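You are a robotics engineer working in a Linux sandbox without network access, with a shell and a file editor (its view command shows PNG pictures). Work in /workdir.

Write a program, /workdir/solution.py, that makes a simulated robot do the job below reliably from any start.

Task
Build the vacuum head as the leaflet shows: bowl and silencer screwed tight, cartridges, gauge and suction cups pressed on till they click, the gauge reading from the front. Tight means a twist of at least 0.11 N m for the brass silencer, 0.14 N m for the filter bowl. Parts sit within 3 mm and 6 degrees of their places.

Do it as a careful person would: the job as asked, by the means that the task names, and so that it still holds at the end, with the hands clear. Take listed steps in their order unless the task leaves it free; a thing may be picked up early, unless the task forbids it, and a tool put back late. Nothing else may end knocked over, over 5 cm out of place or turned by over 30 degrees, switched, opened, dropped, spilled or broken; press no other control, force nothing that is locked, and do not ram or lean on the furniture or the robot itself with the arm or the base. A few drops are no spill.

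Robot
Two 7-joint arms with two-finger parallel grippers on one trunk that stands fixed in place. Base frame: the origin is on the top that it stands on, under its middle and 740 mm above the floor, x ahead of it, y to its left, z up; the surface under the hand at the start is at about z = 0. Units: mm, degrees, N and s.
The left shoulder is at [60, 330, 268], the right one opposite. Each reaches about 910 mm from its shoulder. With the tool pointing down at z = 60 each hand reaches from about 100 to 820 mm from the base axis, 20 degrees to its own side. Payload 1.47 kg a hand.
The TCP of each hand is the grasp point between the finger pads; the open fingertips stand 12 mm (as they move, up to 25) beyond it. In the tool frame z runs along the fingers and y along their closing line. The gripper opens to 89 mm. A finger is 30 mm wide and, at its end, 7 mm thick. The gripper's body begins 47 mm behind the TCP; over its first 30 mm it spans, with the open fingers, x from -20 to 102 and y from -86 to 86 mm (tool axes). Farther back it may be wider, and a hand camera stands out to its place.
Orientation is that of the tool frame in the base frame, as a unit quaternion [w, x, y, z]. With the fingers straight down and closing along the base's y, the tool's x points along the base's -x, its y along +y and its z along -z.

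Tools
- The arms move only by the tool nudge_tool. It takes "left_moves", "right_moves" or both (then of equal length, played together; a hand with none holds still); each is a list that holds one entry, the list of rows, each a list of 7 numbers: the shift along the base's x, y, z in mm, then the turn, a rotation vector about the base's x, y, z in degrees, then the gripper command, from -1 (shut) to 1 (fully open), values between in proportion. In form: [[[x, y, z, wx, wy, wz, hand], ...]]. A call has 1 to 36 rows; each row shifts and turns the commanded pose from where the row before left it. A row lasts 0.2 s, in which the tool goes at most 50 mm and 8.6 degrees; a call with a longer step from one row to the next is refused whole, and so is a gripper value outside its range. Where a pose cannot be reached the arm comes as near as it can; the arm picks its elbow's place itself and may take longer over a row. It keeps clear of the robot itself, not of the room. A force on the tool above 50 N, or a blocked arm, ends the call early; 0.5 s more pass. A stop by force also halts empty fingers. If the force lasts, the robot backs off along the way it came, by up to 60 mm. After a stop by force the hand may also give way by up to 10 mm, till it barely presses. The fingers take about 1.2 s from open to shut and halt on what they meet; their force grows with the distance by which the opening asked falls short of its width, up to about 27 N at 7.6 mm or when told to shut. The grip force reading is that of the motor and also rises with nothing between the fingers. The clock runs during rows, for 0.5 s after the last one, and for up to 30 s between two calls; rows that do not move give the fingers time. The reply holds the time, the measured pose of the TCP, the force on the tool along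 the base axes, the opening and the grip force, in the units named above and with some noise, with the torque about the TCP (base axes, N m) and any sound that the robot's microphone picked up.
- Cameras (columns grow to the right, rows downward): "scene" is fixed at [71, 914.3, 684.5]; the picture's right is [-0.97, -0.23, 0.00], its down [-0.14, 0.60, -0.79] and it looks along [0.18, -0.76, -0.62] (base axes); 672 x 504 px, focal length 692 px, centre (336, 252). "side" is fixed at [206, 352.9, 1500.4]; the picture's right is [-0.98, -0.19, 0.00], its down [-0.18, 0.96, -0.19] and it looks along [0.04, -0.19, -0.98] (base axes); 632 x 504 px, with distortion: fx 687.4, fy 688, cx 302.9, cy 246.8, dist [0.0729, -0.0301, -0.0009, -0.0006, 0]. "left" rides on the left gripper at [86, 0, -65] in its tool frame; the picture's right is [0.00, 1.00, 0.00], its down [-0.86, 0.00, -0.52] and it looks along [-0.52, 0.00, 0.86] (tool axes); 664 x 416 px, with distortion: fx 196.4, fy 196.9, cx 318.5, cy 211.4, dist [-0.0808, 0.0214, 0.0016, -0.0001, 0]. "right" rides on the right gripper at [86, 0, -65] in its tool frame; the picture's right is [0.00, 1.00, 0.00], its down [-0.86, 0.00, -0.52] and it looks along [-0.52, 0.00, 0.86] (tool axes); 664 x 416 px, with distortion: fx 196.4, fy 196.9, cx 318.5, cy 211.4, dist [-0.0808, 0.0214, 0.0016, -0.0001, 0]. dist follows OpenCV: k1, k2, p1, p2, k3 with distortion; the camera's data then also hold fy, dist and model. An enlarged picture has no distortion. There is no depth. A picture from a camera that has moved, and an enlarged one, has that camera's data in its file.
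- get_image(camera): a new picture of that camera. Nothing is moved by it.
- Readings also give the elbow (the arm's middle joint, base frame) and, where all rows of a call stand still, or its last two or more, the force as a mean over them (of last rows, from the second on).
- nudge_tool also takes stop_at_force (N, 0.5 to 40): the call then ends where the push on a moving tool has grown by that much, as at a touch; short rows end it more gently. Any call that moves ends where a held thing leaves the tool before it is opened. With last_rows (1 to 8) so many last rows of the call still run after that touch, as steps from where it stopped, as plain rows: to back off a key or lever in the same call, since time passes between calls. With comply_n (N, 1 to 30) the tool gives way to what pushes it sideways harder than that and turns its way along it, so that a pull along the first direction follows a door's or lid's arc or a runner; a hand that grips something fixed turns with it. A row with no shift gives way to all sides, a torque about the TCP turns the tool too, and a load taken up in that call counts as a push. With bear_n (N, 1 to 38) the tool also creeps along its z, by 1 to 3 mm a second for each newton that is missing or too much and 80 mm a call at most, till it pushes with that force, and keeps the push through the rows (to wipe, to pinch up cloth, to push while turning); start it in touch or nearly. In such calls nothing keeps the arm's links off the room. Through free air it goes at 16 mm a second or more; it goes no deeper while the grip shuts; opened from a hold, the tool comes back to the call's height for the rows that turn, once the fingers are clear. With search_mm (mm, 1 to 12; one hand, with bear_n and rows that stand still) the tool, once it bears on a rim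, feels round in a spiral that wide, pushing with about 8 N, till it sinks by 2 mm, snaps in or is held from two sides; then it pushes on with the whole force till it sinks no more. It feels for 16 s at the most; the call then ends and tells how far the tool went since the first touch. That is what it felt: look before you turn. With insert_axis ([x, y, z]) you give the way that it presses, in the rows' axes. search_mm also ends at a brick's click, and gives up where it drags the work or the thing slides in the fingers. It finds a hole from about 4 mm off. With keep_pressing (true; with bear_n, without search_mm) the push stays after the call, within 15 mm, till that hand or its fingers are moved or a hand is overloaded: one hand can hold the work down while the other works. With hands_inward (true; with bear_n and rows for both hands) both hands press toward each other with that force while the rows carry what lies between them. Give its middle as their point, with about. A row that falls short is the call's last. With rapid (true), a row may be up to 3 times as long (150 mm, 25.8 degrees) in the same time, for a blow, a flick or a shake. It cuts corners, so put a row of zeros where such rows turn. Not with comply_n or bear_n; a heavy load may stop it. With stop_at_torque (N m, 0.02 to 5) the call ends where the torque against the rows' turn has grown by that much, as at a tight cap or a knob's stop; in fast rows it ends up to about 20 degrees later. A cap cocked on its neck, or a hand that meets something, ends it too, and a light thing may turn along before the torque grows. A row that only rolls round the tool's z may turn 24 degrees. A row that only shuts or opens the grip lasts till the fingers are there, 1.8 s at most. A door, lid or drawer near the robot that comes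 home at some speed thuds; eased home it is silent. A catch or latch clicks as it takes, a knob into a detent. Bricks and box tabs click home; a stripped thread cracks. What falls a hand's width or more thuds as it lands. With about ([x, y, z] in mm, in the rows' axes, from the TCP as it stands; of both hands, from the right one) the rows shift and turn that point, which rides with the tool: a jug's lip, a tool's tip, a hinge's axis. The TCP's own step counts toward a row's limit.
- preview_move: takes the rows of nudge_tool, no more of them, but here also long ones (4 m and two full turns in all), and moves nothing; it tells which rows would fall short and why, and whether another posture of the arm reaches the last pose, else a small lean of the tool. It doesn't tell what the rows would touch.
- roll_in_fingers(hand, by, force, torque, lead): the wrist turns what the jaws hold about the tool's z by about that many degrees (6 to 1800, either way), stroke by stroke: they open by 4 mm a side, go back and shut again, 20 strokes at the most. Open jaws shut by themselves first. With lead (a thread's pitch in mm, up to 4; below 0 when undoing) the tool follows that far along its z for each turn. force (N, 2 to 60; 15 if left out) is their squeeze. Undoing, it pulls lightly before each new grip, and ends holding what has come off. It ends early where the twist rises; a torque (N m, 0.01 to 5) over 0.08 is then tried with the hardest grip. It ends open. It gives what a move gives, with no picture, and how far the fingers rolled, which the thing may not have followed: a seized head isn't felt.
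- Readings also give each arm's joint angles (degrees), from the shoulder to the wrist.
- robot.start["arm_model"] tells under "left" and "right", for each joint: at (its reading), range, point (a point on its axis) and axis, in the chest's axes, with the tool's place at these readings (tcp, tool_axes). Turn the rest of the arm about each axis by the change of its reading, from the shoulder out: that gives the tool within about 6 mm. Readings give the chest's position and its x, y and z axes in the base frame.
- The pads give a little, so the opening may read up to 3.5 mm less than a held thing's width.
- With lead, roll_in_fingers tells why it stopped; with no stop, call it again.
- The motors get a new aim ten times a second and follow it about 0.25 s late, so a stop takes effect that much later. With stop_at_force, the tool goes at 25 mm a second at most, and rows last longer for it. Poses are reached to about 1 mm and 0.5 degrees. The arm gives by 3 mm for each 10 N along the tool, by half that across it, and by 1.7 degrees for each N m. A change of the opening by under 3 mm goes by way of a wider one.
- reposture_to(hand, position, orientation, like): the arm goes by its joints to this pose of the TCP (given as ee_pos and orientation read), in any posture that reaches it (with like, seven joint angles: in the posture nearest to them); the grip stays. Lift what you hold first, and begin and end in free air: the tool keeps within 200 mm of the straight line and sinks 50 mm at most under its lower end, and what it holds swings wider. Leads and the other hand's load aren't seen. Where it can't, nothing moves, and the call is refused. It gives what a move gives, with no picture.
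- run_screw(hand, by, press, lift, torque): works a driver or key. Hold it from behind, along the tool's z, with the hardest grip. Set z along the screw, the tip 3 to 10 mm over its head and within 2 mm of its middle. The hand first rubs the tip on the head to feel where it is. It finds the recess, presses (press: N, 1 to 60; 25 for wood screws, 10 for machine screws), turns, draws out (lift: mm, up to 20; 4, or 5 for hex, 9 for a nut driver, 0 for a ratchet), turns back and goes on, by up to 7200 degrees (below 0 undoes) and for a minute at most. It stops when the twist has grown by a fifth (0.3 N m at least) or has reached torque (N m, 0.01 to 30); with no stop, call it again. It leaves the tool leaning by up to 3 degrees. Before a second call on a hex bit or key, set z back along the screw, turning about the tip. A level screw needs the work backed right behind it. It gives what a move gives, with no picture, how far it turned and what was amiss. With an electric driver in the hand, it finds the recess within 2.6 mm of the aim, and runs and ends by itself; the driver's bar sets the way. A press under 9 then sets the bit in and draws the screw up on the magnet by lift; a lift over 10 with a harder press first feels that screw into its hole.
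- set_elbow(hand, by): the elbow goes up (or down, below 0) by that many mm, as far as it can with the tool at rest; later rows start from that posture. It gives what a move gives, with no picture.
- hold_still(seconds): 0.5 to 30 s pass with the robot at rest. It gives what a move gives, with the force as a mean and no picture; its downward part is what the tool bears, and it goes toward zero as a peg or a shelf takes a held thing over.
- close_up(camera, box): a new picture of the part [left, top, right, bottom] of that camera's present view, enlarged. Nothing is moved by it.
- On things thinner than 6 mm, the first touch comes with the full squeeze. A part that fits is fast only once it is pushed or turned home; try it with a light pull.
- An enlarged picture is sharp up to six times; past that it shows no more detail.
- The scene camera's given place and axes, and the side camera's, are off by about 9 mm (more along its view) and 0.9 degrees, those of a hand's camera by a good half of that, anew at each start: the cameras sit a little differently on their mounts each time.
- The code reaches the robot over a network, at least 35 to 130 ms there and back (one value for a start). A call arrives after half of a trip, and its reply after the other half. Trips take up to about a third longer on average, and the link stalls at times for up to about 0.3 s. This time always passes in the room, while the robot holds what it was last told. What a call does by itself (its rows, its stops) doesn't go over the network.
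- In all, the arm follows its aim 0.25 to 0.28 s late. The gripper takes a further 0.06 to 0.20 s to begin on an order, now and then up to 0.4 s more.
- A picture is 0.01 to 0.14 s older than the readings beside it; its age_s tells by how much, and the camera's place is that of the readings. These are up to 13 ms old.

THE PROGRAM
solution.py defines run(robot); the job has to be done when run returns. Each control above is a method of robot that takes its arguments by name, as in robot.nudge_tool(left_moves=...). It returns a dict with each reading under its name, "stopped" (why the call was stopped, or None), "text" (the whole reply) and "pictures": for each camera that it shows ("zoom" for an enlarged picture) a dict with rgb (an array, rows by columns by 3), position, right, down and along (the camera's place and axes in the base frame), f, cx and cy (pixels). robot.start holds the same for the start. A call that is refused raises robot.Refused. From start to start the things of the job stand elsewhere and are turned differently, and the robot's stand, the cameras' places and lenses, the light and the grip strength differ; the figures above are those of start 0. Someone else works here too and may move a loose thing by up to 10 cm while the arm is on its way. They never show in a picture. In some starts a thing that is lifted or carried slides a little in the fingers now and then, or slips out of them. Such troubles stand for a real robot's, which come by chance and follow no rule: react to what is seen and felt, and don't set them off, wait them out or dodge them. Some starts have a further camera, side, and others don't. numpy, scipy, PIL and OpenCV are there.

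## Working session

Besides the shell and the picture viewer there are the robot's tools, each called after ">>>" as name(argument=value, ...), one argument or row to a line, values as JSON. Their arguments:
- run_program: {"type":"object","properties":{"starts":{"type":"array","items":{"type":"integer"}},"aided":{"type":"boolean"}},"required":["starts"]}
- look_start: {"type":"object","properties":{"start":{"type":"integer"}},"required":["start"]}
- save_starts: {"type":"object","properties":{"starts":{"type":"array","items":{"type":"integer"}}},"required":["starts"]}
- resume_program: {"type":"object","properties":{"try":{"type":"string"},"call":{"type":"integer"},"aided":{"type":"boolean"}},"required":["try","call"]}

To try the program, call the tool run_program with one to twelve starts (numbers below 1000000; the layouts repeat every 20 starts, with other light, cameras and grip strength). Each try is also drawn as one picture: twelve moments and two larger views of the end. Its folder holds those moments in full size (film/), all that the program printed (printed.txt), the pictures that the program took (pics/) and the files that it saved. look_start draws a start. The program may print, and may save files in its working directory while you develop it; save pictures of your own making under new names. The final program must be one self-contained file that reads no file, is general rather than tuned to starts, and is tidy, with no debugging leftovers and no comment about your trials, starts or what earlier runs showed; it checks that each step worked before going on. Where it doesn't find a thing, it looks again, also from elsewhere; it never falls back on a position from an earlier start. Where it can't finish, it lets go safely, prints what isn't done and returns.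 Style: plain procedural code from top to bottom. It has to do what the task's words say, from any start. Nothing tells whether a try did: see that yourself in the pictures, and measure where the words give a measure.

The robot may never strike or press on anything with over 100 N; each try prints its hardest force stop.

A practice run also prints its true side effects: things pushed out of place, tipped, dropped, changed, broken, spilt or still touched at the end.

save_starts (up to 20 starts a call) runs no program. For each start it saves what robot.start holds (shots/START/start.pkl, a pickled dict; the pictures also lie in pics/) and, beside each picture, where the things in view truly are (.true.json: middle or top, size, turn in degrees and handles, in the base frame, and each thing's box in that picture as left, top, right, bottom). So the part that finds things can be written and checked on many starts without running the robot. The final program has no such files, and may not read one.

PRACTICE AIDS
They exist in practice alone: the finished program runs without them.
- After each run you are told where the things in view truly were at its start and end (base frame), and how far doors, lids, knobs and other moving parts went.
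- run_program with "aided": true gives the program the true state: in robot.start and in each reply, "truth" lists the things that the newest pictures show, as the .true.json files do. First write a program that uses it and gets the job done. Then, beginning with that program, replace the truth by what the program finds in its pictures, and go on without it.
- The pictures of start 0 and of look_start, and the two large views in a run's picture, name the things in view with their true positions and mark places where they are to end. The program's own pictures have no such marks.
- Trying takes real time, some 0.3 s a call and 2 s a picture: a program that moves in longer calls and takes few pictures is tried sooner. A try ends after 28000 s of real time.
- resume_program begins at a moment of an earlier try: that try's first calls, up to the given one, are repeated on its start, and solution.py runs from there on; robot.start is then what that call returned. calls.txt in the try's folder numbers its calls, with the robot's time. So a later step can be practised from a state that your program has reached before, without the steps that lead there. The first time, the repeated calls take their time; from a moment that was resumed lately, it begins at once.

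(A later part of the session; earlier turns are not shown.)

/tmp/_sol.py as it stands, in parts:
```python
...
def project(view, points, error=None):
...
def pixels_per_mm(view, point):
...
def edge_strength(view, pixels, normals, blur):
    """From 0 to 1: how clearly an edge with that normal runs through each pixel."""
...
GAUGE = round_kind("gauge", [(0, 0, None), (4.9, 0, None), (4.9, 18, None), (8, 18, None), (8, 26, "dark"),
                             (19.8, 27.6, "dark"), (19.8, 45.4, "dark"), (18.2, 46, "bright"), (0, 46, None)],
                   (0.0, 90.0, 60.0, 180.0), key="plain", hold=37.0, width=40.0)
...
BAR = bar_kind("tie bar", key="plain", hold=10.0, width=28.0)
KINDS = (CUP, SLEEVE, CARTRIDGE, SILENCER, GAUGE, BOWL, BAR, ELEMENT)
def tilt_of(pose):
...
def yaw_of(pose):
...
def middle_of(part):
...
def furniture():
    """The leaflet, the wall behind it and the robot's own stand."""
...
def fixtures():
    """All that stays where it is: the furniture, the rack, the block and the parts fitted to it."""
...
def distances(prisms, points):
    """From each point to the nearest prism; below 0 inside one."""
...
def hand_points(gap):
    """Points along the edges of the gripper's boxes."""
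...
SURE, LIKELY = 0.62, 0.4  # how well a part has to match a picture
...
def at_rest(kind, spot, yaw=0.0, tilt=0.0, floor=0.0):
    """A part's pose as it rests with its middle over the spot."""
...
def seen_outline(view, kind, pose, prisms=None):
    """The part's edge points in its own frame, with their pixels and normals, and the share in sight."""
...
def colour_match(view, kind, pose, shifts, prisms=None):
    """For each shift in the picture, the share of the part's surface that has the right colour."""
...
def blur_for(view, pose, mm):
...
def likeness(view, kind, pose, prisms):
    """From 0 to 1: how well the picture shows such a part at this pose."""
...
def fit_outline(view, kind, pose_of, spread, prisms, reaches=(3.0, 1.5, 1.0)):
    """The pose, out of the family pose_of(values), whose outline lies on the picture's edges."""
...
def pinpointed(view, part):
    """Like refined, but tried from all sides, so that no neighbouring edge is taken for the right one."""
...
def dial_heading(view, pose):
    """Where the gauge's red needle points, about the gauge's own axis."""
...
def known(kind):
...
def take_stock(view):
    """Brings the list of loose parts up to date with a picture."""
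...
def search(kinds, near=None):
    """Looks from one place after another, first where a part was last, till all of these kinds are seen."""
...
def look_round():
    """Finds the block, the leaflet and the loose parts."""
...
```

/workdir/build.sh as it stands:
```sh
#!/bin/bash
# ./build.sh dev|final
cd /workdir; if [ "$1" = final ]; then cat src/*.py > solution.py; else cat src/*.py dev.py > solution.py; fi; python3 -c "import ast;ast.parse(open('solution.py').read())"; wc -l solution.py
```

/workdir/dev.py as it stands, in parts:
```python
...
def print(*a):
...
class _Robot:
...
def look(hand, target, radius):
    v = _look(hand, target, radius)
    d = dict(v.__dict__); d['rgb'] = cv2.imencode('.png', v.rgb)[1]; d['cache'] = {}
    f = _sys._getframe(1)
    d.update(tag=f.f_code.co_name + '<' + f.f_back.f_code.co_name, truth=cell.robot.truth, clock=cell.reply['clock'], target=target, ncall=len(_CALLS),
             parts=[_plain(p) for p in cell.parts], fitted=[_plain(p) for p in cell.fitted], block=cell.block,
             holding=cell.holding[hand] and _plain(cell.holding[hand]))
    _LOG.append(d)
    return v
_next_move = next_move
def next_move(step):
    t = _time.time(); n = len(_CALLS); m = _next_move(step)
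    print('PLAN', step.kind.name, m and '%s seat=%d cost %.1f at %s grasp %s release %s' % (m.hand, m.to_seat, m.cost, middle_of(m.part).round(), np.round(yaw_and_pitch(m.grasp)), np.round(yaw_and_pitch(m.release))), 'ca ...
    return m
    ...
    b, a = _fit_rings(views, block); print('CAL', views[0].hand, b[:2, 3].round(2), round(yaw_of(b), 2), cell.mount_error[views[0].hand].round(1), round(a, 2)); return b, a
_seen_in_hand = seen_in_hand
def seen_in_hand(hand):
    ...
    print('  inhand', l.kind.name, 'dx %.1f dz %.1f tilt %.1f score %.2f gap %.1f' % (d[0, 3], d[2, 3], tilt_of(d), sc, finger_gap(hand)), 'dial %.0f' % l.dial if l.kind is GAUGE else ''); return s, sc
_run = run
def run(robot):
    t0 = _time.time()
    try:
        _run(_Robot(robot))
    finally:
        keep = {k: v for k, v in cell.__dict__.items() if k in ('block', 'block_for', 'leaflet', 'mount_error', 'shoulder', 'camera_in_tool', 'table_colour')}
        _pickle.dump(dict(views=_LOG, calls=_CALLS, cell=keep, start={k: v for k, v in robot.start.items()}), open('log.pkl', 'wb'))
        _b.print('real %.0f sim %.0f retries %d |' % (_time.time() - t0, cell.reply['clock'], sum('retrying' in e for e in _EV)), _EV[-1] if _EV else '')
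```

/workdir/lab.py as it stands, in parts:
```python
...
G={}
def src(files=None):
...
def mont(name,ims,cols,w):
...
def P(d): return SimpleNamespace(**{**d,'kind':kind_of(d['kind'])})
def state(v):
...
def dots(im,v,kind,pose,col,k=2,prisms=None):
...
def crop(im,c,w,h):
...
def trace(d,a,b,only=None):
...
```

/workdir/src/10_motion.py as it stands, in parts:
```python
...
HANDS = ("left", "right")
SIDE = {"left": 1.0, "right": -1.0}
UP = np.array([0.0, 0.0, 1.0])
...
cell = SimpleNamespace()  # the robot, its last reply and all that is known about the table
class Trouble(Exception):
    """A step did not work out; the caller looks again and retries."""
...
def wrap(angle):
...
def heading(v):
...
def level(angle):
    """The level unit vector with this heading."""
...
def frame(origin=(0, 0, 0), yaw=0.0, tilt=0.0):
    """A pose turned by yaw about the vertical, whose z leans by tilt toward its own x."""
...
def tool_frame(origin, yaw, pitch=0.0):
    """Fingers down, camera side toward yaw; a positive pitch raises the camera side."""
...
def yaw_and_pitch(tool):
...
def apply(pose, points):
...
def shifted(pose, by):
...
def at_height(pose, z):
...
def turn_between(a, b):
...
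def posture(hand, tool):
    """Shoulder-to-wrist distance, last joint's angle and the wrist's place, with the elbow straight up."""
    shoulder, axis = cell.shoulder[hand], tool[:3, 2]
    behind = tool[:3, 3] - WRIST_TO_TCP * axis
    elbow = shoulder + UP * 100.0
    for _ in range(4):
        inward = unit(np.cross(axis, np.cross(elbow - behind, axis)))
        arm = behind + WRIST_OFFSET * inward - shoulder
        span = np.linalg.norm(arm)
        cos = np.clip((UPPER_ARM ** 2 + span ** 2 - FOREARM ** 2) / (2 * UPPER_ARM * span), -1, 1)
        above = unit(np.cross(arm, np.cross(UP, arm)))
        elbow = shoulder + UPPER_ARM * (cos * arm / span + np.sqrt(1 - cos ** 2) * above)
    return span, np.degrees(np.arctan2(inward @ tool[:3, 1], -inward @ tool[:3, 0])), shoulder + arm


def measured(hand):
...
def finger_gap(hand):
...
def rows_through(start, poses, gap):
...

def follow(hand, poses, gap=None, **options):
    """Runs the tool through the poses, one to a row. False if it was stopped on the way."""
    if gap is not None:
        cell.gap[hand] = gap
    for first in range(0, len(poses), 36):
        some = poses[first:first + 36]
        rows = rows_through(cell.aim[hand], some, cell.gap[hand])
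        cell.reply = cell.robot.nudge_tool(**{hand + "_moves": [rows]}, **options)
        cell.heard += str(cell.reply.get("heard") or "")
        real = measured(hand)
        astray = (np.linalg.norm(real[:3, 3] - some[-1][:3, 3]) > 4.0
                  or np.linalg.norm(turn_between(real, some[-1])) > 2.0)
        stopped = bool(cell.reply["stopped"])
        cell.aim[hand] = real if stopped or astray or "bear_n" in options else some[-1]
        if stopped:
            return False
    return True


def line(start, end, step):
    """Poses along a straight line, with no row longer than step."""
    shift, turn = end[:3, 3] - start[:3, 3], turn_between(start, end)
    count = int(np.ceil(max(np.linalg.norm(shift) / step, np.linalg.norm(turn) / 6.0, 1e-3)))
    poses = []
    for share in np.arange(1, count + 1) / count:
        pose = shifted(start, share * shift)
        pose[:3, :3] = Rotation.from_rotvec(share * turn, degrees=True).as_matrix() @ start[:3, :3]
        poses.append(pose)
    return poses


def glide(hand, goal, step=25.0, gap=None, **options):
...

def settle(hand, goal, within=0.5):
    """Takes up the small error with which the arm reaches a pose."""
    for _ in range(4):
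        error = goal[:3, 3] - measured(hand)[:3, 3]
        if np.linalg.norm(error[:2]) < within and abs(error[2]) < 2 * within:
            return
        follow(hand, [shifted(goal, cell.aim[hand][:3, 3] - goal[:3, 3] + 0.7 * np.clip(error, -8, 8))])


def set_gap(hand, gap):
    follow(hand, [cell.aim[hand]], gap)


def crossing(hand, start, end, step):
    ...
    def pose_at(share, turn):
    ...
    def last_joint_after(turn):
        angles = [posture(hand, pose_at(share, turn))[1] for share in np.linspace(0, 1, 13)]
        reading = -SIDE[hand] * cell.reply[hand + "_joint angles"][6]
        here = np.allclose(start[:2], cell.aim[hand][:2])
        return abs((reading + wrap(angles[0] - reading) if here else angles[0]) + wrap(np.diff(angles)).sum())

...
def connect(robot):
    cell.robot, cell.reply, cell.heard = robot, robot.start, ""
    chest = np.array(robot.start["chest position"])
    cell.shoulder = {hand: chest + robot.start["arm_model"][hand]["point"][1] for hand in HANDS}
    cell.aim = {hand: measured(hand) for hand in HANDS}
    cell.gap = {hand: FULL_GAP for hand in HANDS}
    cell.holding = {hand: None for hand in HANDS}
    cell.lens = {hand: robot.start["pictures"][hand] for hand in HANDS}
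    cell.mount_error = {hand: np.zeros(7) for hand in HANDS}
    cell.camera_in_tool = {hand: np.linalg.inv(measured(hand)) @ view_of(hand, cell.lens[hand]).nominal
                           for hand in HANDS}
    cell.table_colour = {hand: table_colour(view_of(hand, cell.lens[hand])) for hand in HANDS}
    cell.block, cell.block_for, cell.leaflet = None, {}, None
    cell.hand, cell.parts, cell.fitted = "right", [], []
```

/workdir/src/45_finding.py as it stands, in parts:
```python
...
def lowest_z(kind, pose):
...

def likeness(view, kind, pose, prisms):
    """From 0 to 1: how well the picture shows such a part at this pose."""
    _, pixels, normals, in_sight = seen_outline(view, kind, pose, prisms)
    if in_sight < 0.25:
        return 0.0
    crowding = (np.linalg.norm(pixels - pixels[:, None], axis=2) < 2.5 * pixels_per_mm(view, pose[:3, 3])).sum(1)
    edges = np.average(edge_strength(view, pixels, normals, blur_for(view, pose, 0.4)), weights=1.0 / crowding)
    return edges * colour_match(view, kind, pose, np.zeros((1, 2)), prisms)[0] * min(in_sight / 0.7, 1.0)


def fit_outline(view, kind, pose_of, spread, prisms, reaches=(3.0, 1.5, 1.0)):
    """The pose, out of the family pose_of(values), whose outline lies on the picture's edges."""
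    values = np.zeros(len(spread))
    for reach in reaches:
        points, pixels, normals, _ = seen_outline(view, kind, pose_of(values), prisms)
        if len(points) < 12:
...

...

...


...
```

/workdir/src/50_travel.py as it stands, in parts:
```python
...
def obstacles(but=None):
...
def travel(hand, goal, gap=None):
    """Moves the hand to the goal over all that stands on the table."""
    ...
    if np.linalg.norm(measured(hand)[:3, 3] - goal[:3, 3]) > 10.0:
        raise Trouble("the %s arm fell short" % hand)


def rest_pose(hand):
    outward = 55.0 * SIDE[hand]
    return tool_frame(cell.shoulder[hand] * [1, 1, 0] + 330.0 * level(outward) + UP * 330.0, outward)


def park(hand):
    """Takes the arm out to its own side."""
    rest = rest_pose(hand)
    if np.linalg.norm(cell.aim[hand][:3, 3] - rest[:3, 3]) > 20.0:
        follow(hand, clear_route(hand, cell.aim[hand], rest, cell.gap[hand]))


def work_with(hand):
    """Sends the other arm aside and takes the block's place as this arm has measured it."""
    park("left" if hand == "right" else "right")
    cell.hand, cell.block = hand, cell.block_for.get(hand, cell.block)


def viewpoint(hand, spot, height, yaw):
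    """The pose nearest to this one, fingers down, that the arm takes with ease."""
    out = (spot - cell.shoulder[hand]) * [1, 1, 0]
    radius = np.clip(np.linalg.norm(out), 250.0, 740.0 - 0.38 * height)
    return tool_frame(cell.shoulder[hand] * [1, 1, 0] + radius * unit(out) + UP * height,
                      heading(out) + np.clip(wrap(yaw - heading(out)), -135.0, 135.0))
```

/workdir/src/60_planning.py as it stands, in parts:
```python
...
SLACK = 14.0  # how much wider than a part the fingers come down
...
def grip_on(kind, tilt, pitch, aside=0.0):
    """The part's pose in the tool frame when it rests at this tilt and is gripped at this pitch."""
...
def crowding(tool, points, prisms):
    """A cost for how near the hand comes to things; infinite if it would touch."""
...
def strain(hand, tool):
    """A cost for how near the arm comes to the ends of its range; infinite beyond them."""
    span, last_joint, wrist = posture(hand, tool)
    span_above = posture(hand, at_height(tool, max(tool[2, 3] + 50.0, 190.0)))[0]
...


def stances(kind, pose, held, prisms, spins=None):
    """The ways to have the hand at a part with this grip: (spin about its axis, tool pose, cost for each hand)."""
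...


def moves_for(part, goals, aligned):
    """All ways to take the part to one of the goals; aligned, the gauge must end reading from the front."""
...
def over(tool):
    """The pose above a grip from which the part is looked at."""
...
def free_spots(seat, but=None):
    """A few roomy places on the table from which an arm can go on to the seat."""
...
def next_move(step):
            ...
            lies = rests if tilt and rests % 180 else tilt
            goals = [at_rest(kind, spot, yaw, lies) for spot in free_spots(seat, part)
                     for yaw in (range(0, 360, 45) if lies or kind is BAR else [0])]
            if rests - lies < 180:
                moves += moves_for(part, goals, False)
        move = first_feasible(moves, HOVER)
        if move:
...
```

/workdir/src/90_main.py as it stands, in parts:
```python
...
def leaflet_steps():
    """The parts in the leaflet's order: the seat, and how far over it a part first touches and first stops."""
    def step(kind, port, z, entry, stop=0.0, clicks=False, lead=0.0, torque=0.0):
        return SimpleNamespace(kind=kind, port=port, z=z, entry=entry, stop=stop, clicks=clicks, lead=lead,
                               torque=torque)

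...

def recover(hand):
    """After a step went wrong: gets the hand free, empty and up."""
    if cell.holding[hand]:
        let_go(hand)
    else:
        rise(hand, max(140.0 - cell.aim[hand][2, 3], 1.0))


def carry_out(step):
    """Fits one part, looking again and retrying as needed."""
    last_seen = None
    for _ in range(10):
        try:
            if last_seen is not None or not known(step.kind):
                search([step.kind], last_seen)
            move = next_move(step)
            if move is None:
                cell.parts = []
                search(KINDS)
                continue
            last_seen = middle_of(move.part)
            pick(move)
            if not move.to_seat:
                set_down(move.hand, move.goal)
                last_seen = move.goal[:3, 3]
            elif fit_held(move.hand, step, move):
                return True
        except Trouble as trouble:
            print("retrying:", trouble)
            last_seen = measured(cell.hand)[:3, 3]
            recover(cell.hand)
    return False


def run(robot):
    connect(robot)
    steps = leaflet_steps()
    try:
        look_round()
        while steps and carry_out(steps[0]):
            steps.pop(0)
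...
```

```bash
cd /workdir; python3 - <<'E'
p='src/10_motion.py'; s=open(p).read()
s=s.replace('''    """Shoulder-to-wrist distance, last joint's angle and the wrist's place, with the elbow straight up."""''',
'''    """The arm for this tool pose with the elbow straight up; span is from shoulder to wrist."""''')
s=s.replace('''    return span, np.degrees(np.arctan2(inward @ tool[:3, 1], -inward @ tool[:3, 0])), shoulder + arm
''','''    return SimpleNamespace(span=span, elbow=elbow, wrist=shoulder + arm,
                           last_joint=np.degrees(np.arctan2(inward @ tool[:3, 1], -inward @ tool[:3, 0])))
''')
s=s.replace("posture(hand, pose_at(share, turn))[1]","posture(hand, pose_at(share, turn)).last_joint")
a=s.index('def follow('); b=s.index('def line(')
s=s[:a]+'''def command(control, **arguments):
    """Calls one of the robot's moving controls and keeps its reply. False if it was stopped."""
    try:
        cell.reply = getattr(cell.robot, control)(**arguments)
    except cell.robot.Refused as refusal:
        raise Trouble("%s was refused: %s" % (control, refusal))
    cell.heard += str(cell.reply.get("heard") or "")
    return not cell.reply["stopped"]


def follow(hand, poses, gap=None, **options):
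    """Runs the tool through the poses, one to a row. False if it was stopped on the way."""
    if gap is not None:
        cell.gap[hand] = gap
    for first in range(0, len(poses), 36):
        some = poses[first:first + 36]
        rows = rows_through(cell.aim[hand], some, cell.gap[hand])
        through = command("nudge_tool", **{hand + "_moves": [rows]}, **options)
        real = measured(hand)
        astray = (np.linalg.norm(real[:3, 3] - some[-1][:3, 3]) > 4.0
                  or np.linalg.norm(turn_between(real, some[-1])) > 2.0)
        cell.aim[hand] = real if astray or not through or "bear_n" in options else some[-1]
        if not through:
            return False
    return True


'''+s[b:]
a=s.index('def settle('); b=s.index('def set_gap(')
s=s[:a]+'''def settle(hand, goal):
    """Takes up an error with which the arm has reached a pose."""
    for _ in range(3):
        error = goal[:3, 3] - measured(hand)[:3, 3]
        if np.linalg.norm(error[:2]) < 1.0 and abs(error[2]) < 1.5:
            return
        follow(hand, [shifted(goal, cell.aim[hand][:3, 3] - goal[:3, 3] + 0.6 * np.clip(error, -8, 8))])


def lift_elbow(hand):
    """Brings the elbow back on top; left to drift aside, it would run a shoulder joint to its end."""
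    if np.linalg.norm(cell.reply[hand + "_elbow"] - posture(hand, cell.aim[hand]).elbow) > 90.0:
        command("set_elbow", hand=hand, by=300.0)


'''+s[b:]
open(p,'w').write(s)

p='src/50_travel.py'; s=open(p).read()
s=s.replace('''        raise Trouble("the %s arm fell short" % hand)
''','''        cell.tangled.add(hand)
        raise Trouble("the %s arm fell short" % hand)
    lift_elbow(hand)
''')
a=s.index('def rest_pose('); b=s.index('def work_with(')
s=s[:a]+'''def rest_pose(hand):
    outward = 60.0 * SIDE[hand]
    return tool_frame(cell.shoulder[hand] * [1, 1, 0] + 300.0 * level(outward) + UP * 215.0, outward)


def untangle(hand):
    """Takes the arm by its joints to its plain posture, high up at its own side."""
    glide(hand, at_height(cell.aim[hand], 350.0), 20.0)
    high = at_height(rest_pose(hand), 350.0)
    x, y, z, w = map(float, Rotation.from_matrix(high[:3, :3]).as_quat())
    cell.tangled.discard(hand)
    command("reposture_to", hand=hand, position=[*map(float, high[:3, 3])], orientation=[w, x, y, z],
            like=[-60.0, -35.0, 0.0, 130.0, 0.0, 85.0, 0.0])
    cell.aim[hand] = measured(hand)


def park(hand):
    """Takes the arm out to its own side."""
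    if np.linalg.norm(cell.aim[hand][:3, 3] - rest_pose(hand)[:3, 3]) > 20.0:
        try:
            travel(hand, rest_pose(hand))
        except Trouble:
            untangle(hand)


'''+s[b:]
open(p,'w').write(s)
s=open('src/10_motion.py').read()
s=s.replace('''cell.hand, cell.parts, cell.fitted = "right", [], []''','''cell.hand, cell.tangled, cell.parts, cell.fitted = "right", set(), [], []''')
open('src/10_motion.py','w').write(s)

p='src/60_planning.py'; s=open(p).read()
a=s.index('    span, last_joint, wrist = posture'); b=s.index('def stances')
s=s[:a]+'''    arm, longest = posture(hand, tool), posture(hand, at_height(tool, max(tool[2, 3] + 50.0, 190.0))).span
    if (arm.span < 115.0 or longest > 645.0 or abs(arm.last_joint) > 170.0
            or distances(furniture()[:2], arm.wrist) < 55.0):
        return np.inf
    return ((max(220.0 - arm.span, 0.0) / 30.0) ** 2 + (max(longest - 580.0, 0.0) / 30.0) ** 2
            + (max(abs(arm.last_joint) - 100.0, 0.0) / 25.0) ** 2 + abs(yaw_and_pitch(tool)[1]) / 12.0)


'''+s[b:]
s=s.replace('''def next_move(step):''','''def resting_places(kind, tilt, spots):
    yaws = range(0, 360, 45) if tilt % 180 or kind is BAR else [0]
    return [at_rest(kind, spot, yaw, tilt) for spot in spots for yaw in yaws]


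def next_move(step):''')
s=s.replace('''            goals = [at_rest(kind, spot, yaw, lies) for spot in free_spots(seat, part)
                     for yaw in (range(0, 360, 45) if lies or kind is BAR else [0])]
            if rests - lies < 180:
                moves += moves_for(part, goals, False)
''','''            if rests - lies < 180:
                moves += moves_for(part, resting_places(kind, lies, free_spots(seat, part)), False)
''')
open(p,'w').write(s)
E
cat > src/70_handling.py <<'E'
# ---------------------------------------------------------------- picking and placing

HOVER = 8.0  # how far over its first touch a part is held for a last look
FRONT_DIAL = -135.0  # the needle's heading on the block when the gauge reads from the front


def same_part(fresh, part):
    """The known part among those just seen; None if it has moved."""
    for new in fresh:
        if (new.kind is part.kind and np.linalg.norm(middle_of(new) - middle_of(part)) < 8.0
                and new.pose[:3, 2] @ part.pose[:3, 2] > 0.96):
            return new
    return None


def grip_pose(part, tool, held):
    """The tool pose near this one that has the part in this grip."""
    spin = yaw_of(np.linalg.inv(part.pose) @ tool @ held)
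    if part.kind is BAR or abs(part.pose[2, 2]) < 0.9:
        spin = 180.0 * round(spin / 180.0)
    return part.pose @ frame(yaw=spin) @ np.linalg.inv(held)


def look_at_part(hand, kind, pose):
    return look(hand, apply(pose, UP * kind.height / 2), 52.0 + kind.core[0] / 2)


def descend(hand, goal, kind):
    """Brings the open fingers down round a part, ready to stop at a touch."""
    if not glide(hand, goal, 4.0, stop_at_force=6.0):
        raise Trouble("the hand touched something on its way to the %s" % kind.name)
    settle(hand, goal)


def rise(hand, by):
    glide(hand, shifted(cell.aim[hand], UP * by), 12.0)


def close_on(hand, kind, pose):
    """Shuts the fingers on the part at this pose and notes how it sits in them."""
    set_gap(hand, 0.0)
    if abs(finger_gap(hand) - kind.width) > 4.5:
        set_gap(hand, kind.width + SLACK)
        raise Trouble("the fingers did not close on the %s" % kind.name)
    held = np.linalg.inv(measured(hand)) @ pose
    held[1, 3] = 0.0
    cell.holding[hand] = SimpleNamespace(kind=kind, held=held, dial=0.0)


def pick(move):
    """Looks at the part from above, comes down round it, looks again and grips it."""
    hand, kind = move.hand, move.part.kind
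    travel(hand, over(move.grasp), kind.width + SLACK)
    part = same_part(take_stock(look(hand, middle_of(move.part), 85.0)), move.part)
    cell.parts = [other for other in cell.parts if other is not move.part]
    if part is None:
        raise Trouble("the %s is not where it was" % kind.name)
    grasp = grip_pose(part, move.grasp, move.held)
    if crowding(grasp, hand_points(kind.width + SLACK - 2.0), obstacles(but=part)) == np.inf:
        raise Trouble("there is no room for that grip on the %s" % kind.name)
    glide(hand, over(grasp), 10.0)
    descend(hand, grasp, kind)
    near = pinpointed(look_at_part(hand, kind, part.pose), part)
    cell.parts = [other for other in cell.parts if other is not part]
    if near.score < 0.6 * LIKELY or np.linalg.norm(middle_of(near) - middle_of(part)) > 5.0:
        raise Trouble("the %s has moved" % kind.name)
    grasp = grip_pose(near, grasp, move.held)
    settle(hand, grasp)
    close_on(hand, kind, grasp @ move.held)
    rise(hand, 40.0)


def has_part(hand):
    load = cell.holding[hand]
    return bool(load) and finger_gap(hand) > 0.4 * load.kind.width


def slid_pose(view, load):
    """The held part's pose as the picture shows it; it counts as slid only if that fits clearly better."""
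    kind, prisms, pivot = load.kind, fixtures(), apply(load.held, UP * load.kind.hold)

    def slid(x, z, angle):
        return view.tool @ frame(pivot + [x, 0.0, z], 0.0, angle) @ frame(-pivot) @ load.held

    def roughly(start):
        _, pixels, normals, _ = seen_outline(view, kind, slid(*start))
        return (edge_strength(view, pixels, normals, blur_for(view, view.tool, 1.2)).mean()
                * colour_match(view, kind, slid(*start), np.zeros((1, 2)))[0])

    def fitted_from(start, spread):
        pose = fit_outline(view, kind, lambda values: slid(*(start + values)), spread, prisms, (2.0, 1.0, 1.0))
        return likeness(view, kind, pose, prisms), pose

    starts = [np.array([x, z, angle]) for x in np.arange(-12.0, 13.0, 3.0) for z in np.arange(-9.0, 19.0, 3.0)
              for angle in np.arange(-30.0, 31.0, 10.0)]
    unmoved = fitted_from(np.zeros(3), [0.1, 0.1, 0.1])[0]
    fits = [fitted_from(start, [1.0, 1.0, 2.0]) for start in [np.zeros(3), *sorted(starts, key=roughly)[-5:]]]
    score, pose = max(fits, key=lambda fit: fit[0])
    return pose if score > max(unmoved + 0.1, 0.6 * LIKELY) else slid(0.0, 0.0, 0.0)


def check_grip(hand):
    """Makes sure that the part is still in the fingers, and follows it if it has slid."""
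    load = cell.holding[hand]
    if not has_part(hand):
        raise Trouble("the %s slipped out" % load.kind.name)
    view = look_at_part(hand, load.kind, measured(hand) @ load.held)
    pose = slid_pose(view, load)
    load.held = np.linalg.inv(view.tool) @ pose
    if load.kind is GAUGE:
        load.dial = dial_heading(view, pose)


def let_go(hand):
    """Opens the fingers a little and draws the hand up."""
    load, cell.holding[hand] = cell.holding[hand], None
    set_gap(hand, max(finger_gap(hand), load.kind.width if load else 0.0) + SLACK - 2.0)
    rise(hand, 65.0)


def set_down(hand, goal):
    """Lowers the held part on to the table at this pose."""
    load = cell.holding[hand]
    travel(hand, shifted(goal @ np.linalg.inv(load.held), UP * 3 * HOVER))
    check_grip(hand)
    glide(hand, shifted(goal @ np.linalg.inv(load.held), UP * HOVER), 8.0)
    glide(hand, shifted(goal @ np.linalg.inv(load.held), UP * -4.0), 0.8, stop_at_force=3.0)
    let_go(hand)
    take_stock(look(hand, goal[:3, 3] + UP * 15.0, 85.0))


def put_aside(hand):
    """Sets the held part down on a free spot nearby, standing if the grip allows it."""
    load, prisms = cell.holding[hand], obstacles()
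    for tilt in load.kind.tilts[:2]:
        places = [(costs[hand], goal @ frame(yaw=spin))
                  for goal in resting_places(load.kind, tilt, free_spots(cell.aim[hand]))
                  for spin, _, costs in stances(load.kind, goal, load.held, prisms) if costs[hand] < np.inf]
        if places:
            return set_down(hand, min(places, key=lambda place: place[0])[1])
    raise Trouble("there is no place for the %s" % load.kind.name)


E
cat > src/80_fitting.py <<'E'
# ---------------------------------------------------------------- fitting

SEATED = 2.5  # a part counts as home when it is felt or seen within this of its seat


def seat_of(step):
    return cell.block @ frame([*step.port, step.z])


def height_over(hand, step):
    """How far the held part's foot is above its seat."""
    return (measured(hand) @ cell.holding[hand].held)[2, 3] - step.z


def lined_up(hand, step):
    """The tool pose that has the held part on its seat."""
    load = cell.holding[hand]
    spin = FRONT_DIAL - load.dial if step.kind is GAUGE else step.spin
    return seat_of(step) @ frame(yaw=spin) @ np.linalg.inv(load.held)


def bear(hand, force, rows=4, **options):
    follow(hand, [cell.aim[hand]] * rows, bear_n=force, insert_axis=[0.0, 0.0, -1.0], **options)


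def clicked():
    return "snap" in cell.heard


def insert(hand, step):
    """Lowers the held part into its seat till it meets its thread, its catch or its stop."""
    def left_to_go():
        return height_over(hand, step) - step.stop if has_part(hand) and not clicked() else 0.0

    for _ in range(3):
        check_grip(hand)
        hover = shifted(lined_up(hand, step), UP * (step.entry + HOVER))
        glide(hand, hover, 8.0)
        settle(hand, hover)
        for _ in range(2):
            if left_to_go() > 1.5:
                glide(hand, shifted(cell.aim[hand], -UP * (left_to_go() + 3.0)), 1.5, stop_at_force=5.0)
            if left_to_go() > 1.5:
                bear(hand, 10.0, search_mm=5.0)
        if left_to_go() < SEATED:
            return
        glide(hand, at_height(cell.aim[hand], hover[2, 3]), 4.0, stop_at_force=15.0)
    raise Trouble("the %s did not go in" % step.kind.name)


def press_home(hand):
    """Pushes the part, harder each time, till it clicks."""
    for force in (14.0, 19.0, 23.0, 26.0):
        if has_part(hand) and not clicked():
            bear(hand, force, 6)
    return clicked()


def face_front(hand, step):
    """Turns the seated gauge by what it lacks to read from the front."""
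    seat = seat_of(step)
    for _ in range(3):
        lack = wrap(FRONT_DIAL - dial_heading(look_at_part(hand, GAUGE, seat), seat))
        if abs(lack) < 1.5 or not has_part(hand):
            return
        turns = [seat @ frame(yaw=angle) @ np.linalg.inv(seat) for angle in np.linspace(0, lack, 2 + int(abs(lack)))]
        if not follow(hand, [turn @ cell.aim[hand] for turn in turns], stop_at_torque=0.15):
            return


def roll(hand, step, by):
    """Turns the part with the fingers; gives the angle and whether the twist rose to the step's torque."""
    command("roll_in_fingers", hand=hand, by=by, force=27.0, torque=step.torque, lead=np.sign(by) * step.lead)
    cell.aim[hand], cell.gap[hand] = measured(hand), finger_gap(hand)
    return abs(cell.reply["fingers rolled"]), "torque" in str(cell.reply["stopped"])


def screw_home(hand, step):
    """Regrips the part squarely and turns it in till it is tight twice running; backs it out if it binds early."""
    seat, start = seat_of(step), float(np.clip(height_over(hand, step), 0.0, step.stop))
    cell.holding[hand] = None
    set_gap(hand, step.kind.width + 9.0)
    outward = heading(seat[:3, 3] - cell.shoulder[hand])
    yaw = outward + np.clip(wrap(yaw_and_pitch(cell.aim[hand])[0] - outward), -80.0, 80.0)
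    square = frame(seat[:3, 3] + UP * start, yaw) @ np.linalg.inv(grip_on(step.kind, 0.0, 0.0))
    glide(hand, square, 5.0)
    settle(hand, square)
    turned, was_tight = 0.0, False
    for _ in range(int(start / step.lead) + 5):
        angle, tight = roll(hand, step, 360.0)
        turned += angle
        if tight and was_tight and angle < 45.0:
            if start - step.lead * turned / 360.0 < SEATED:
                return True
            roll(hand, step, -turned - 180.0)
            break
        was_tight = tight
    return False


def make_fast(hand, step):
    """Screws or presses the inserted part home and lets go of it; True if it was felt to be home."""
    if not has_part(hand):
        felt = clicked()
    elif step.lead:
        felt = screw_home(hand, step)
    elif step.clicks:
        felt = press_home(hand)
    else:
        if height_over(hand, step) > SEATED:
            bear(hand, 15.0, 8)
        felt = height_over(hand, step) < SEATED
    if felt and step.kind is GAUGE:
        face_front(hand, step)
    let_go(hand)
    return felt


def seen_over_seat(hand, step):
    """How far above its seat the camera shows the part; None if it is not on the seat."""
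    kind, seat, prisms = step.kind, seat_of(step) @ frame(yaw=step.spin), fixtures()
    view = look_at_part(hand, kind, shifted(seat, UP * 5.0))
    rough = max(np.arange(-2.0, step.entry + 3.0), key=lambda z: likeness(view, kind, shifted(seat, UP * z), prisms))
    pose = fit_outline(view, kind, lambda v: shifted(seat, v + UP * rough), [0.1, 0.1, 50.0], prisms, (1.5, 1.0))
    return pose[2, 3] - seat[2, 3] if likeness(view, kind, pose, prisms) > 0.7 * LIKELY else None


def take_again(hand, step, move, height):
    """Grips the part where it stands on its seat and pulls lightly; True if it comes off."""
    grasp = shifted(move.release, UP * height)
    glide(hand, over(grasp), 10.0, step.kind.width + SLACK)
    descend(hand, grasp, step.kind)
    close_on(hand, step.kind, grasp @ move.held)
    return glide(hand, shifted(grasp, UP * (step.entry + HOVER - height)), 1.5, stop_at_force=6.0)


def fit_held(hand, step, move):
    """Takes the held part to its seat and makes it fast, till both the feel and the picture say so."""
    step.spin = yaw_of(np.linalg.inv(seat_of(step)) @ move.goal)
    cell.holding[hand].dial = FRONT_DIAL - step.spin
    travel(hand, shifted(move.release, UP * (step.entry + HOVER)))
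    cell.heard, loose = "", True
    for attempt in range(4):
        if loose and has_part(hand):
            insert(hand, step)
        felt = make_fast(hand, step)
        height = seen_over_seat(hand, step)
        seen = height is not None and height < SEATED
        if felt and (seen or attempt) or seen and not (step.lead or step.clicks):
            cell.fitted.append(SimpleNamespace(kind=step.kind, pose=seat_of(step) @ frame(yaw=step.spin)))
            return
        if height is None and not felt:
            break
        loose = take_again(hand, step, move, max(height or 0.0, 0.0))
    raise Trouble("the %s is not fast on its seat" % step.kind.name)


E
python3 - <<'E'
p='/workdir/src/90_main.py'; s=open(p).read()
s=s.replace('''                               torque=torque)''','''                               torque=torque, spin=0.0)''')
a=s.index('def recover(')
s=s[:a]+'''def recover(hand):
    """After something went wrong: gets the hand empty, up and free to move."""
    try:
        if not has_part(hand):
            cell.holding[hand] = None
        rise(hand, max(140.0 - cell.aim[hand][2, 3], 1.0))
        if hand in cell.tangled:
            untangle(hand)
        if has_part(hand):
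            put_aside(hand)
    except Trouble as trouble:
        print("while clearing up:", trouble)
        if has_part(hand):
            glide(hand, at_height(cell.aim[hand], 26.0), 3.0, stop_at_force=3.0)
        let_go(hand)


def carry_out(step):
    """Fits one part, looking again and retrying as needed."""
    last_seen = None
    for _ in range(12):
        try:
            if last_seen is not None or not known(step.kind):
                search([step.kind], last_seen)
            move = next_move(step)
            if move is None:
                cell.parts = []
                search(KINDS)
                continue
            pick(move)
            if move.to_seat:
                fit_held(move.hand, step, move)
                return True
            set_down(move.hand, move.goal)
            last_seen = move.goal[:3, 3]
        except Trouble as trouble:
            print("retrying:", trouble)
            last_seen = measured(cell.hand)[:3, 3]
            recover(cell.hand)
    return False


def run(robot):
    connect(robot)
    steps = leaflet_steps()
    try:
        look_round()
        while steps and carry_out(steps[0]):
            steps.pop(0)
        for hand in sorted(HANDS, key=lambda hand: hand != cell.hand):
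            park(hand)
    except Trouble as trouble:
        print("stopped:", trouble)
        recover(cell.hand)
    print("not done: " + ", ".join(step.kind.name for step in steps) if steps else "the vacuum head is built")


'''
open(p,'w').write(s)
p='/workdir/dev.py'; s=open(p).read()
a=s.index('_seen_in_hand = '); b=s.index('_run = run')
s=s[:a]+'''_slid_pose = slid_pose
def slid_pose(view, load):
    pose = _slid_pose(view, load); d = np.linalg.inv(view.tool @ load.held) @ pose; t = ''
    if cell.robot.truth:
        mid = apply(view.tool @ load.held, UP * load.kind.height / 2)
        T = min(cell.robot.truth, key=lambda t: np.linalg.norm(mid - t['centre']) + 30 * (load.kind.name.split()[-1] not in t['name']))
        e = view.tool[:3, :3].T @ (T['centre'] - mid)
        if np.abs(e).max() > 1.8 or T['tilt'] > 2: t = 'TRUE off %s tilt %s' % (e.round(1), T['tilt'])
    if t or np.abs(d - np.eye(4)).max() > 1e-3:
        m = view.tool[:3, :3].T @ (apply(pose, UP * load.kind.height / 2) - apply(view.tool @ load.held, UP * load.kind.height / 2))
        print('  SLID', load.kind.name, m.round(1), 'tilt %.1f gap %.1f' % (tilt_of(d), view.gap), t)
    return pose
_make_fast = make_fast
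def make_fast(hand, step):
    cell.felt = _make_fast(hand, step); return cell.felt
_seen_over_seat = seen_over_seat
def seen_over_seat(hand, step):
    h = _seen_over_seat(hand, step); print('  SEAT', step.kind.name, 'felt', cell.felt, 'height', h and round(h, 1)); return h
_set_down = set_down
def set_down(hand, goal):
    print('  SETDOWN', hand, goal[:3, 3].round(), round(tilt_of(goal))); _set_down(hand, goal)
_untangle = untangle
def untangle(hand):
    print('  UNTANGLE', hand, cell.reply[hand + '_joint angles']); _untangle(hand)
'''+s[b:]
s=s.replace("    f = _sys._getframe(1)\n","    f = _sys._getframe(1)\n    if f.f_code.co_name == 'look_at_part': f = f.f_back\n")
s=s.replace("        _run(_Robot(robot))\n","        _run(_Robot(robot))\n    except Exception:\n        import traceback; print(traceback.format_exc()); raise\n")
open(p,'w').write(s)
E
./build.sh dev; cat > /tmp/a.py <<'E'
from lab import *
src(); globals().update(G)
import time
steps=leaflet_steps()
for run in ('009_start0','009_start4','009_start8','009_start9'):
    V,d=load(run); out=[];out2=[]
    for k,v in enumerate(V):
        state(v)
        if v.holding and not V[k-1].holding: held=P(v.holding).held
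        if v.holding and V[k-1].holding:
            l=P(v.holding); l.held=held; t=time.time()
            p=slid_pose(v,l); m=v.tool[:3,:3].T@(p-v.tool@held)[:3,3]
            if np.abs(m).max()>.01: out.append(f'{k} {l.kind.name} {m}')
        if v.tag.startswith('seen_over'):
            G['look']=lambda *a: v
            st=steps[len(cell.fitted)]; h=seen_over_seat(v.hand,st); out2.append(h and round(h,1))
    print(run,out,time.time()-t); print('  ',*out2)
E
python3 - < /tmp/a.py
```

```text
1736 solution.py
009_start0 ['25 filter bowl [-4.84  0.    5.68]', '70 tie bar [-3.05  0.    2.15]'] 1.050699234008789
   0.0 0.6 -0.0 -0.4 2.2 0.3 0.9 -0.1 -0.1 0.4 -1.1 0.0 0.6 0.3 0.0 0.7
009_start4 ['55 sleeve [-5.72  0.    9.01]'] 0.9742982387542725
   0.3 -0.2 -0.9 1.1 -1.5 -0.6 0.0 -0.4 0.9 0.9 -0.8 -0.8 0.3 0.1 0.6 0.7
009_start8 ['73 tie bar [-7.58  0.    6.03]'] 1.0361979007720947
   -1.4 0.5 -0.4 3.3 -0.1 0.3 0.2 -0.3 0.8 -0.0 -0.3 -0.8 0.6
009_start9 ['20 silencer [-11.36   0.     5.77]', '38 cartridge [-24.25   0.    11.99]'] 1.0259017944335938
   1.2 None -0.6 3.5 None 0.7 -0.1 1.7 0.5 1.0 0.2 -0.6 0.5 0.6 0.6 0.5
```

```bash
cd /workdir; cat > /tmp/a.py <<'E'
from lab import *
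src(); globals().update(G)
ims=[]
for run,idx in (('009_start0',[25]),('009_start4',[55]),('009_start9',[20,38])):
    V,d=load(run)
    for i in idx:
        v=V[i]; state(v); l=P(v.holding); l.held=P(V[i-1].holding).held
        p=slid_pose(v,l); n=v.tool@l.held
        for pose in (n,p):
            _,px,nm,ins=seen_outline(v,l.kind,pose,fixtures())
            print(i,'like %.2f colour %.2f edges %.2f insight %.2f'%(likeness(v,l.kind,pose,fixtures()),colour_match(v,l.kind,pose,np.zeros((1,2)),fixtures())[0],edge_strength(v,px,nm,1.0).mean(),ins), np.linalg.inv(v.tool)[:3]@pose[:,3])
        for u in (V[i-1],v):
            im=cv2.resize(np.clip(u.rgb*1.5,0,255).astype(np.uint8),None,fx=3,fy=3,interpolation=cv2.INTER_CUBIC)
            if u is v: dots(im,v,l.kind,n,(255,255,0),3); dots(im,v,l.kind,p,(255,0,255),3)
            ims.append(crop(im,project(v,apply(n,UP*l.kind.height*.6))*3,800,900))
mont('/tmp/m.png',ims[::2]+ims[1::2],4,450)
E
rm -f /tmp/m.png; python3 - < /tmp/a.py
```

```text
25 like 0.11 colour 0.86 edges 0.18 insight 1.00 [ 0.35  0.   45.9 ]
25 like 0.40 colour 0.91 edges 0.45 insight 1.00 [-4.5   0.   51.58]
55 like 0.33 colour 1.00 edges 0.29 insight 1.00 [-0.08 -0.   47.2 ]
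55 like 0.45 colour 1.00 edges 0.43 insight 1.00 [-5.8   0.   56.21]
20 like 0.23 colour 0.94 edges 0.24 insight 0.97 [-0.42  0.   49.6 ]
20 like 0.40 colour 1.00 edges 0.35 insight 1.00 [-11.78   0.    55.37]
38 like 0.22 colour 0.58 edges 0.38 insight 1.00 [ 0.54  0.   52.  ]
38 like 0.33 colour 0.97 edges 0.45 insight 1.00 [-23.71   0.    64.  ]
```

View /tmp/m.png

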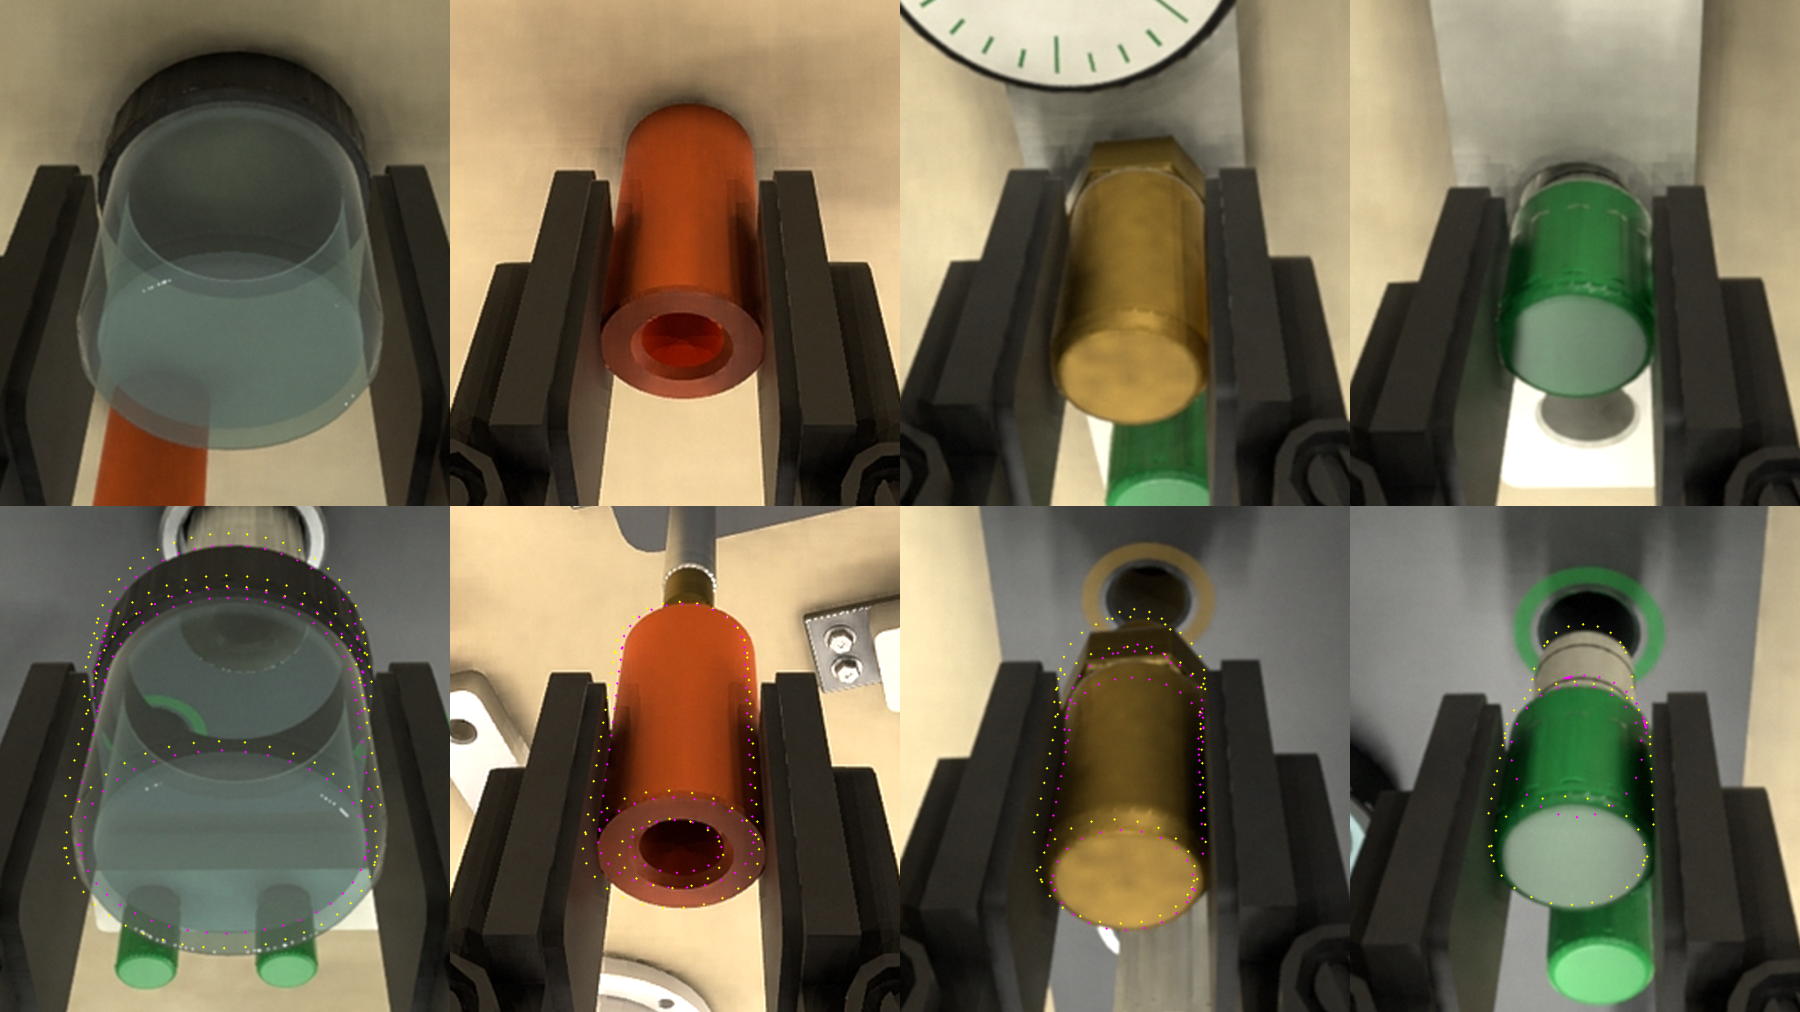

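```bash
cd /workdir; python3 - <<'E'
p='src/45_finding.py'; s=open(p).read()
a=s.index('def likeness('); b=s.index('def fit_outline(')
s=s[:a]+'''def edge_match(view, kind, pose, prisms):
    """From 0 to 1: how much of the part's outline the picture shows at this pose."""
    _, pixels, normals, in_sight = seen_outline(view, kind, pose, prisms)
    if in_sight < 0.25:
        return 0.0
    neighbours = (np.linalg.norm(pixels - pixels[:, None], axis=2) < 2.5 * pixels_per_mm(view, pose[:3, 3])).sum(1)
    edges = np.average(edge_strength(view, pixels, normals, blur_for(view, pose, 0.4)), weights=1.0 / neighbours)
    return edges * min(in_sight / 0.7, 1.0)


def likeness(view, kind, pose, prisms):
    """From 0 to 1: how well the picture shows such a part at this pose, by edges and colours."""
    return edge_match(view, kind, pose, prisms) * colour_match(view, kind, pose, np.zeros((1, 2)), prisms)[0]


'''+s[b:]
open(p,'w').write(s)
p='src/70_handling.py'; s=open(p).read()
a=s.index('def slid_pose('); b=s.index('def check_grip(')
s=s[:a]+'''def slid_pose(view, load):
    """The held part's pose as the picture shows it; it counts as slid only if that fits clearly better."""
    kind, prisms, pivot = load.kind, fixtures(), apply(load.held, UP * load.kind.hold)

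    def slid(x, y, z, angle):
        return view.tool @ frame(pivot + [x, y, z], 0.0, angle) @ frame(-pivot) @ load.held

    def roughly(start):
        _, pixels, normals, _ = seen_outline(view, kind, slid(*start))
        return edge_strength(view, pixels, normals, blur_for(view, view.tool, 1.0)).mean()

    def fitted_from(start, spread):
        pose = fit_outline(view, kind, lambda values: slid(*(start + values)), spread, prisms, (2.0, 1.0, 1.0))
        return edge_match(view, kind, pose, prisms), pose

    unmoved, pose = fitted_from(np.zeros(4), [0.3, 3.0, 0.1, 0.1])
    aside = (np.linalg.inv(view.tool) @ pose - load.held)[1, 3]
    starts = [np.array([x, aside, z, angle]) for x in np.arange(-12.0, 13.0, 2.0) for z in np.arange(-8.0, 19.0, 2.0)
              for angle in np.arange(-30.0, 31.0, 10.0)]
    score, pose = max((fitted_from(start, [1.0, 1.0, 1.0, 2.0]) for start in sorted(starts, key=roughly)[-8:]),
                      key=lambda fit: fit[0])
    load.scores = unmoved, score
    return shifted(pose, -aside * view.tool[:3, 1]) if score > max(unmoved + 0.1, LIKELY) else slid(0, 0, 0, 0)


'''+s[b:]
open(p,'w').write(s)
E
cat > /tmp/a.py <<'E'
from lab import *
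src(); globals().update(G)
import time
steps=leaflet_steps()
for run in ('009_start0','009_start4','009_start8','009_start9'):
    V,d=load(run); out=[];out2=[]
    for k,v in enumerate(V):
        state(v)
        if v.holding and not V[k-1].holding:
            h=P(v.holding); u=V[k-1]; pose=v.tool@h.held
            p0=at_rest(h.kind,apply(pose,UP*h.kind.height/2),yaw_of(pose),0,round(lowest_z(h.kind,pose)))
            p=pinpointed(u,SimpleNamespace(kind=h.kind,pose=p0))
            held=np.linalg.inv(v.tool)@shifted(pose,(p.pose-p0)[:3,3]); held[1,3]=0
        if v.holding and V[k-1].holding:
            l=P(v.holding); l.held=held; t=time.time()
            p=slid_pose(v,l); m=v.tool[:3,:3].T@(p-v.tool@held)[:3,3]; out2.append('%s %.2f/%.2f'%(l.kind.name.split()[-1][:3],*l.scores))
            if np.abs(m).max()>.01: out.append(f'{k} {l.kind.name} {m}')
    print(run,out,time.time()-t); print('  ',*out2)
E
python3 - < /tmp/a.py
```

```text
009_start0 ['55 sleeve [-1.1  -0.11  2.18]'] 1.0210597515106201
   ele 0.51/0.42 sil 0.55/0.55 bow 0.52/0.55 car 0.61/0.62 car 0.56/0.59 gau 0.60/0.63 sle 0.61/0.65 sle 0.60/0.64 sle 0.57/0.67 sle 0.63/0.65 bar 0.67/0.69 bar 0.73/0.74 cup 0.67/0.41 cup 0.65/0.67 cup 0.73/0.52 cup 0.68/0.70
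009_start4 [] 0.9920425415039062
   ele 0.49/0.52 sil 0.56/0.59 bow 0.58/0.59 car 0.64/0.65 car 0.62/0.63 gau 0.63/0.64 sle 0.61/0.65 sle 0.66/0.67 sle 0.62/0.65 sle 0.62/0.66 bar 0.75/0.77 bar 0.71/0.73 cup 0.68/0.48 cup 0.65/0.45 cup 0.68/0.49 cup 0.67/0.47
009_start8 [] 1.312075138092041
   ele 0.39/0.45 sil 0.55/0.56 bow 0.59/0.60 car 0.58/0.60 car 0.57/0.62 gau 0.64/0.64 sle 0.63/0.64 sle 0.60/0.64 sle 0.61/0.61 sle 0.65/0.66 bar 0.73/0.73 bar 0.74/0.76 cup 0.69/0.47
009_start9 [] 1.0025074481964111
   ele 0.44/0.51 sil 0.52/0.55 bow 0.49/0.49 car 0.58/0.58 car 0.60/0.66 gau 0.58/0.59 sle 0.54/0.59 sle 0.52/0.53 sle 0.56/0.61 sle 0.62/0.62 bar 0.66/0.68 bar 0.64/0.69 cup 0.72/0.46 cup 0.64/0.41 cup 0.71/0.71 cup 0.63/0.45
```

```bash
cd /workdir; sed -i 's/max(unmoved + 0.1, LIKELY)/max(unmoved + 0.12, LIKELY)/' src/70_handling.py; ./build.sh dev
```

```text
1742 solution.py
```

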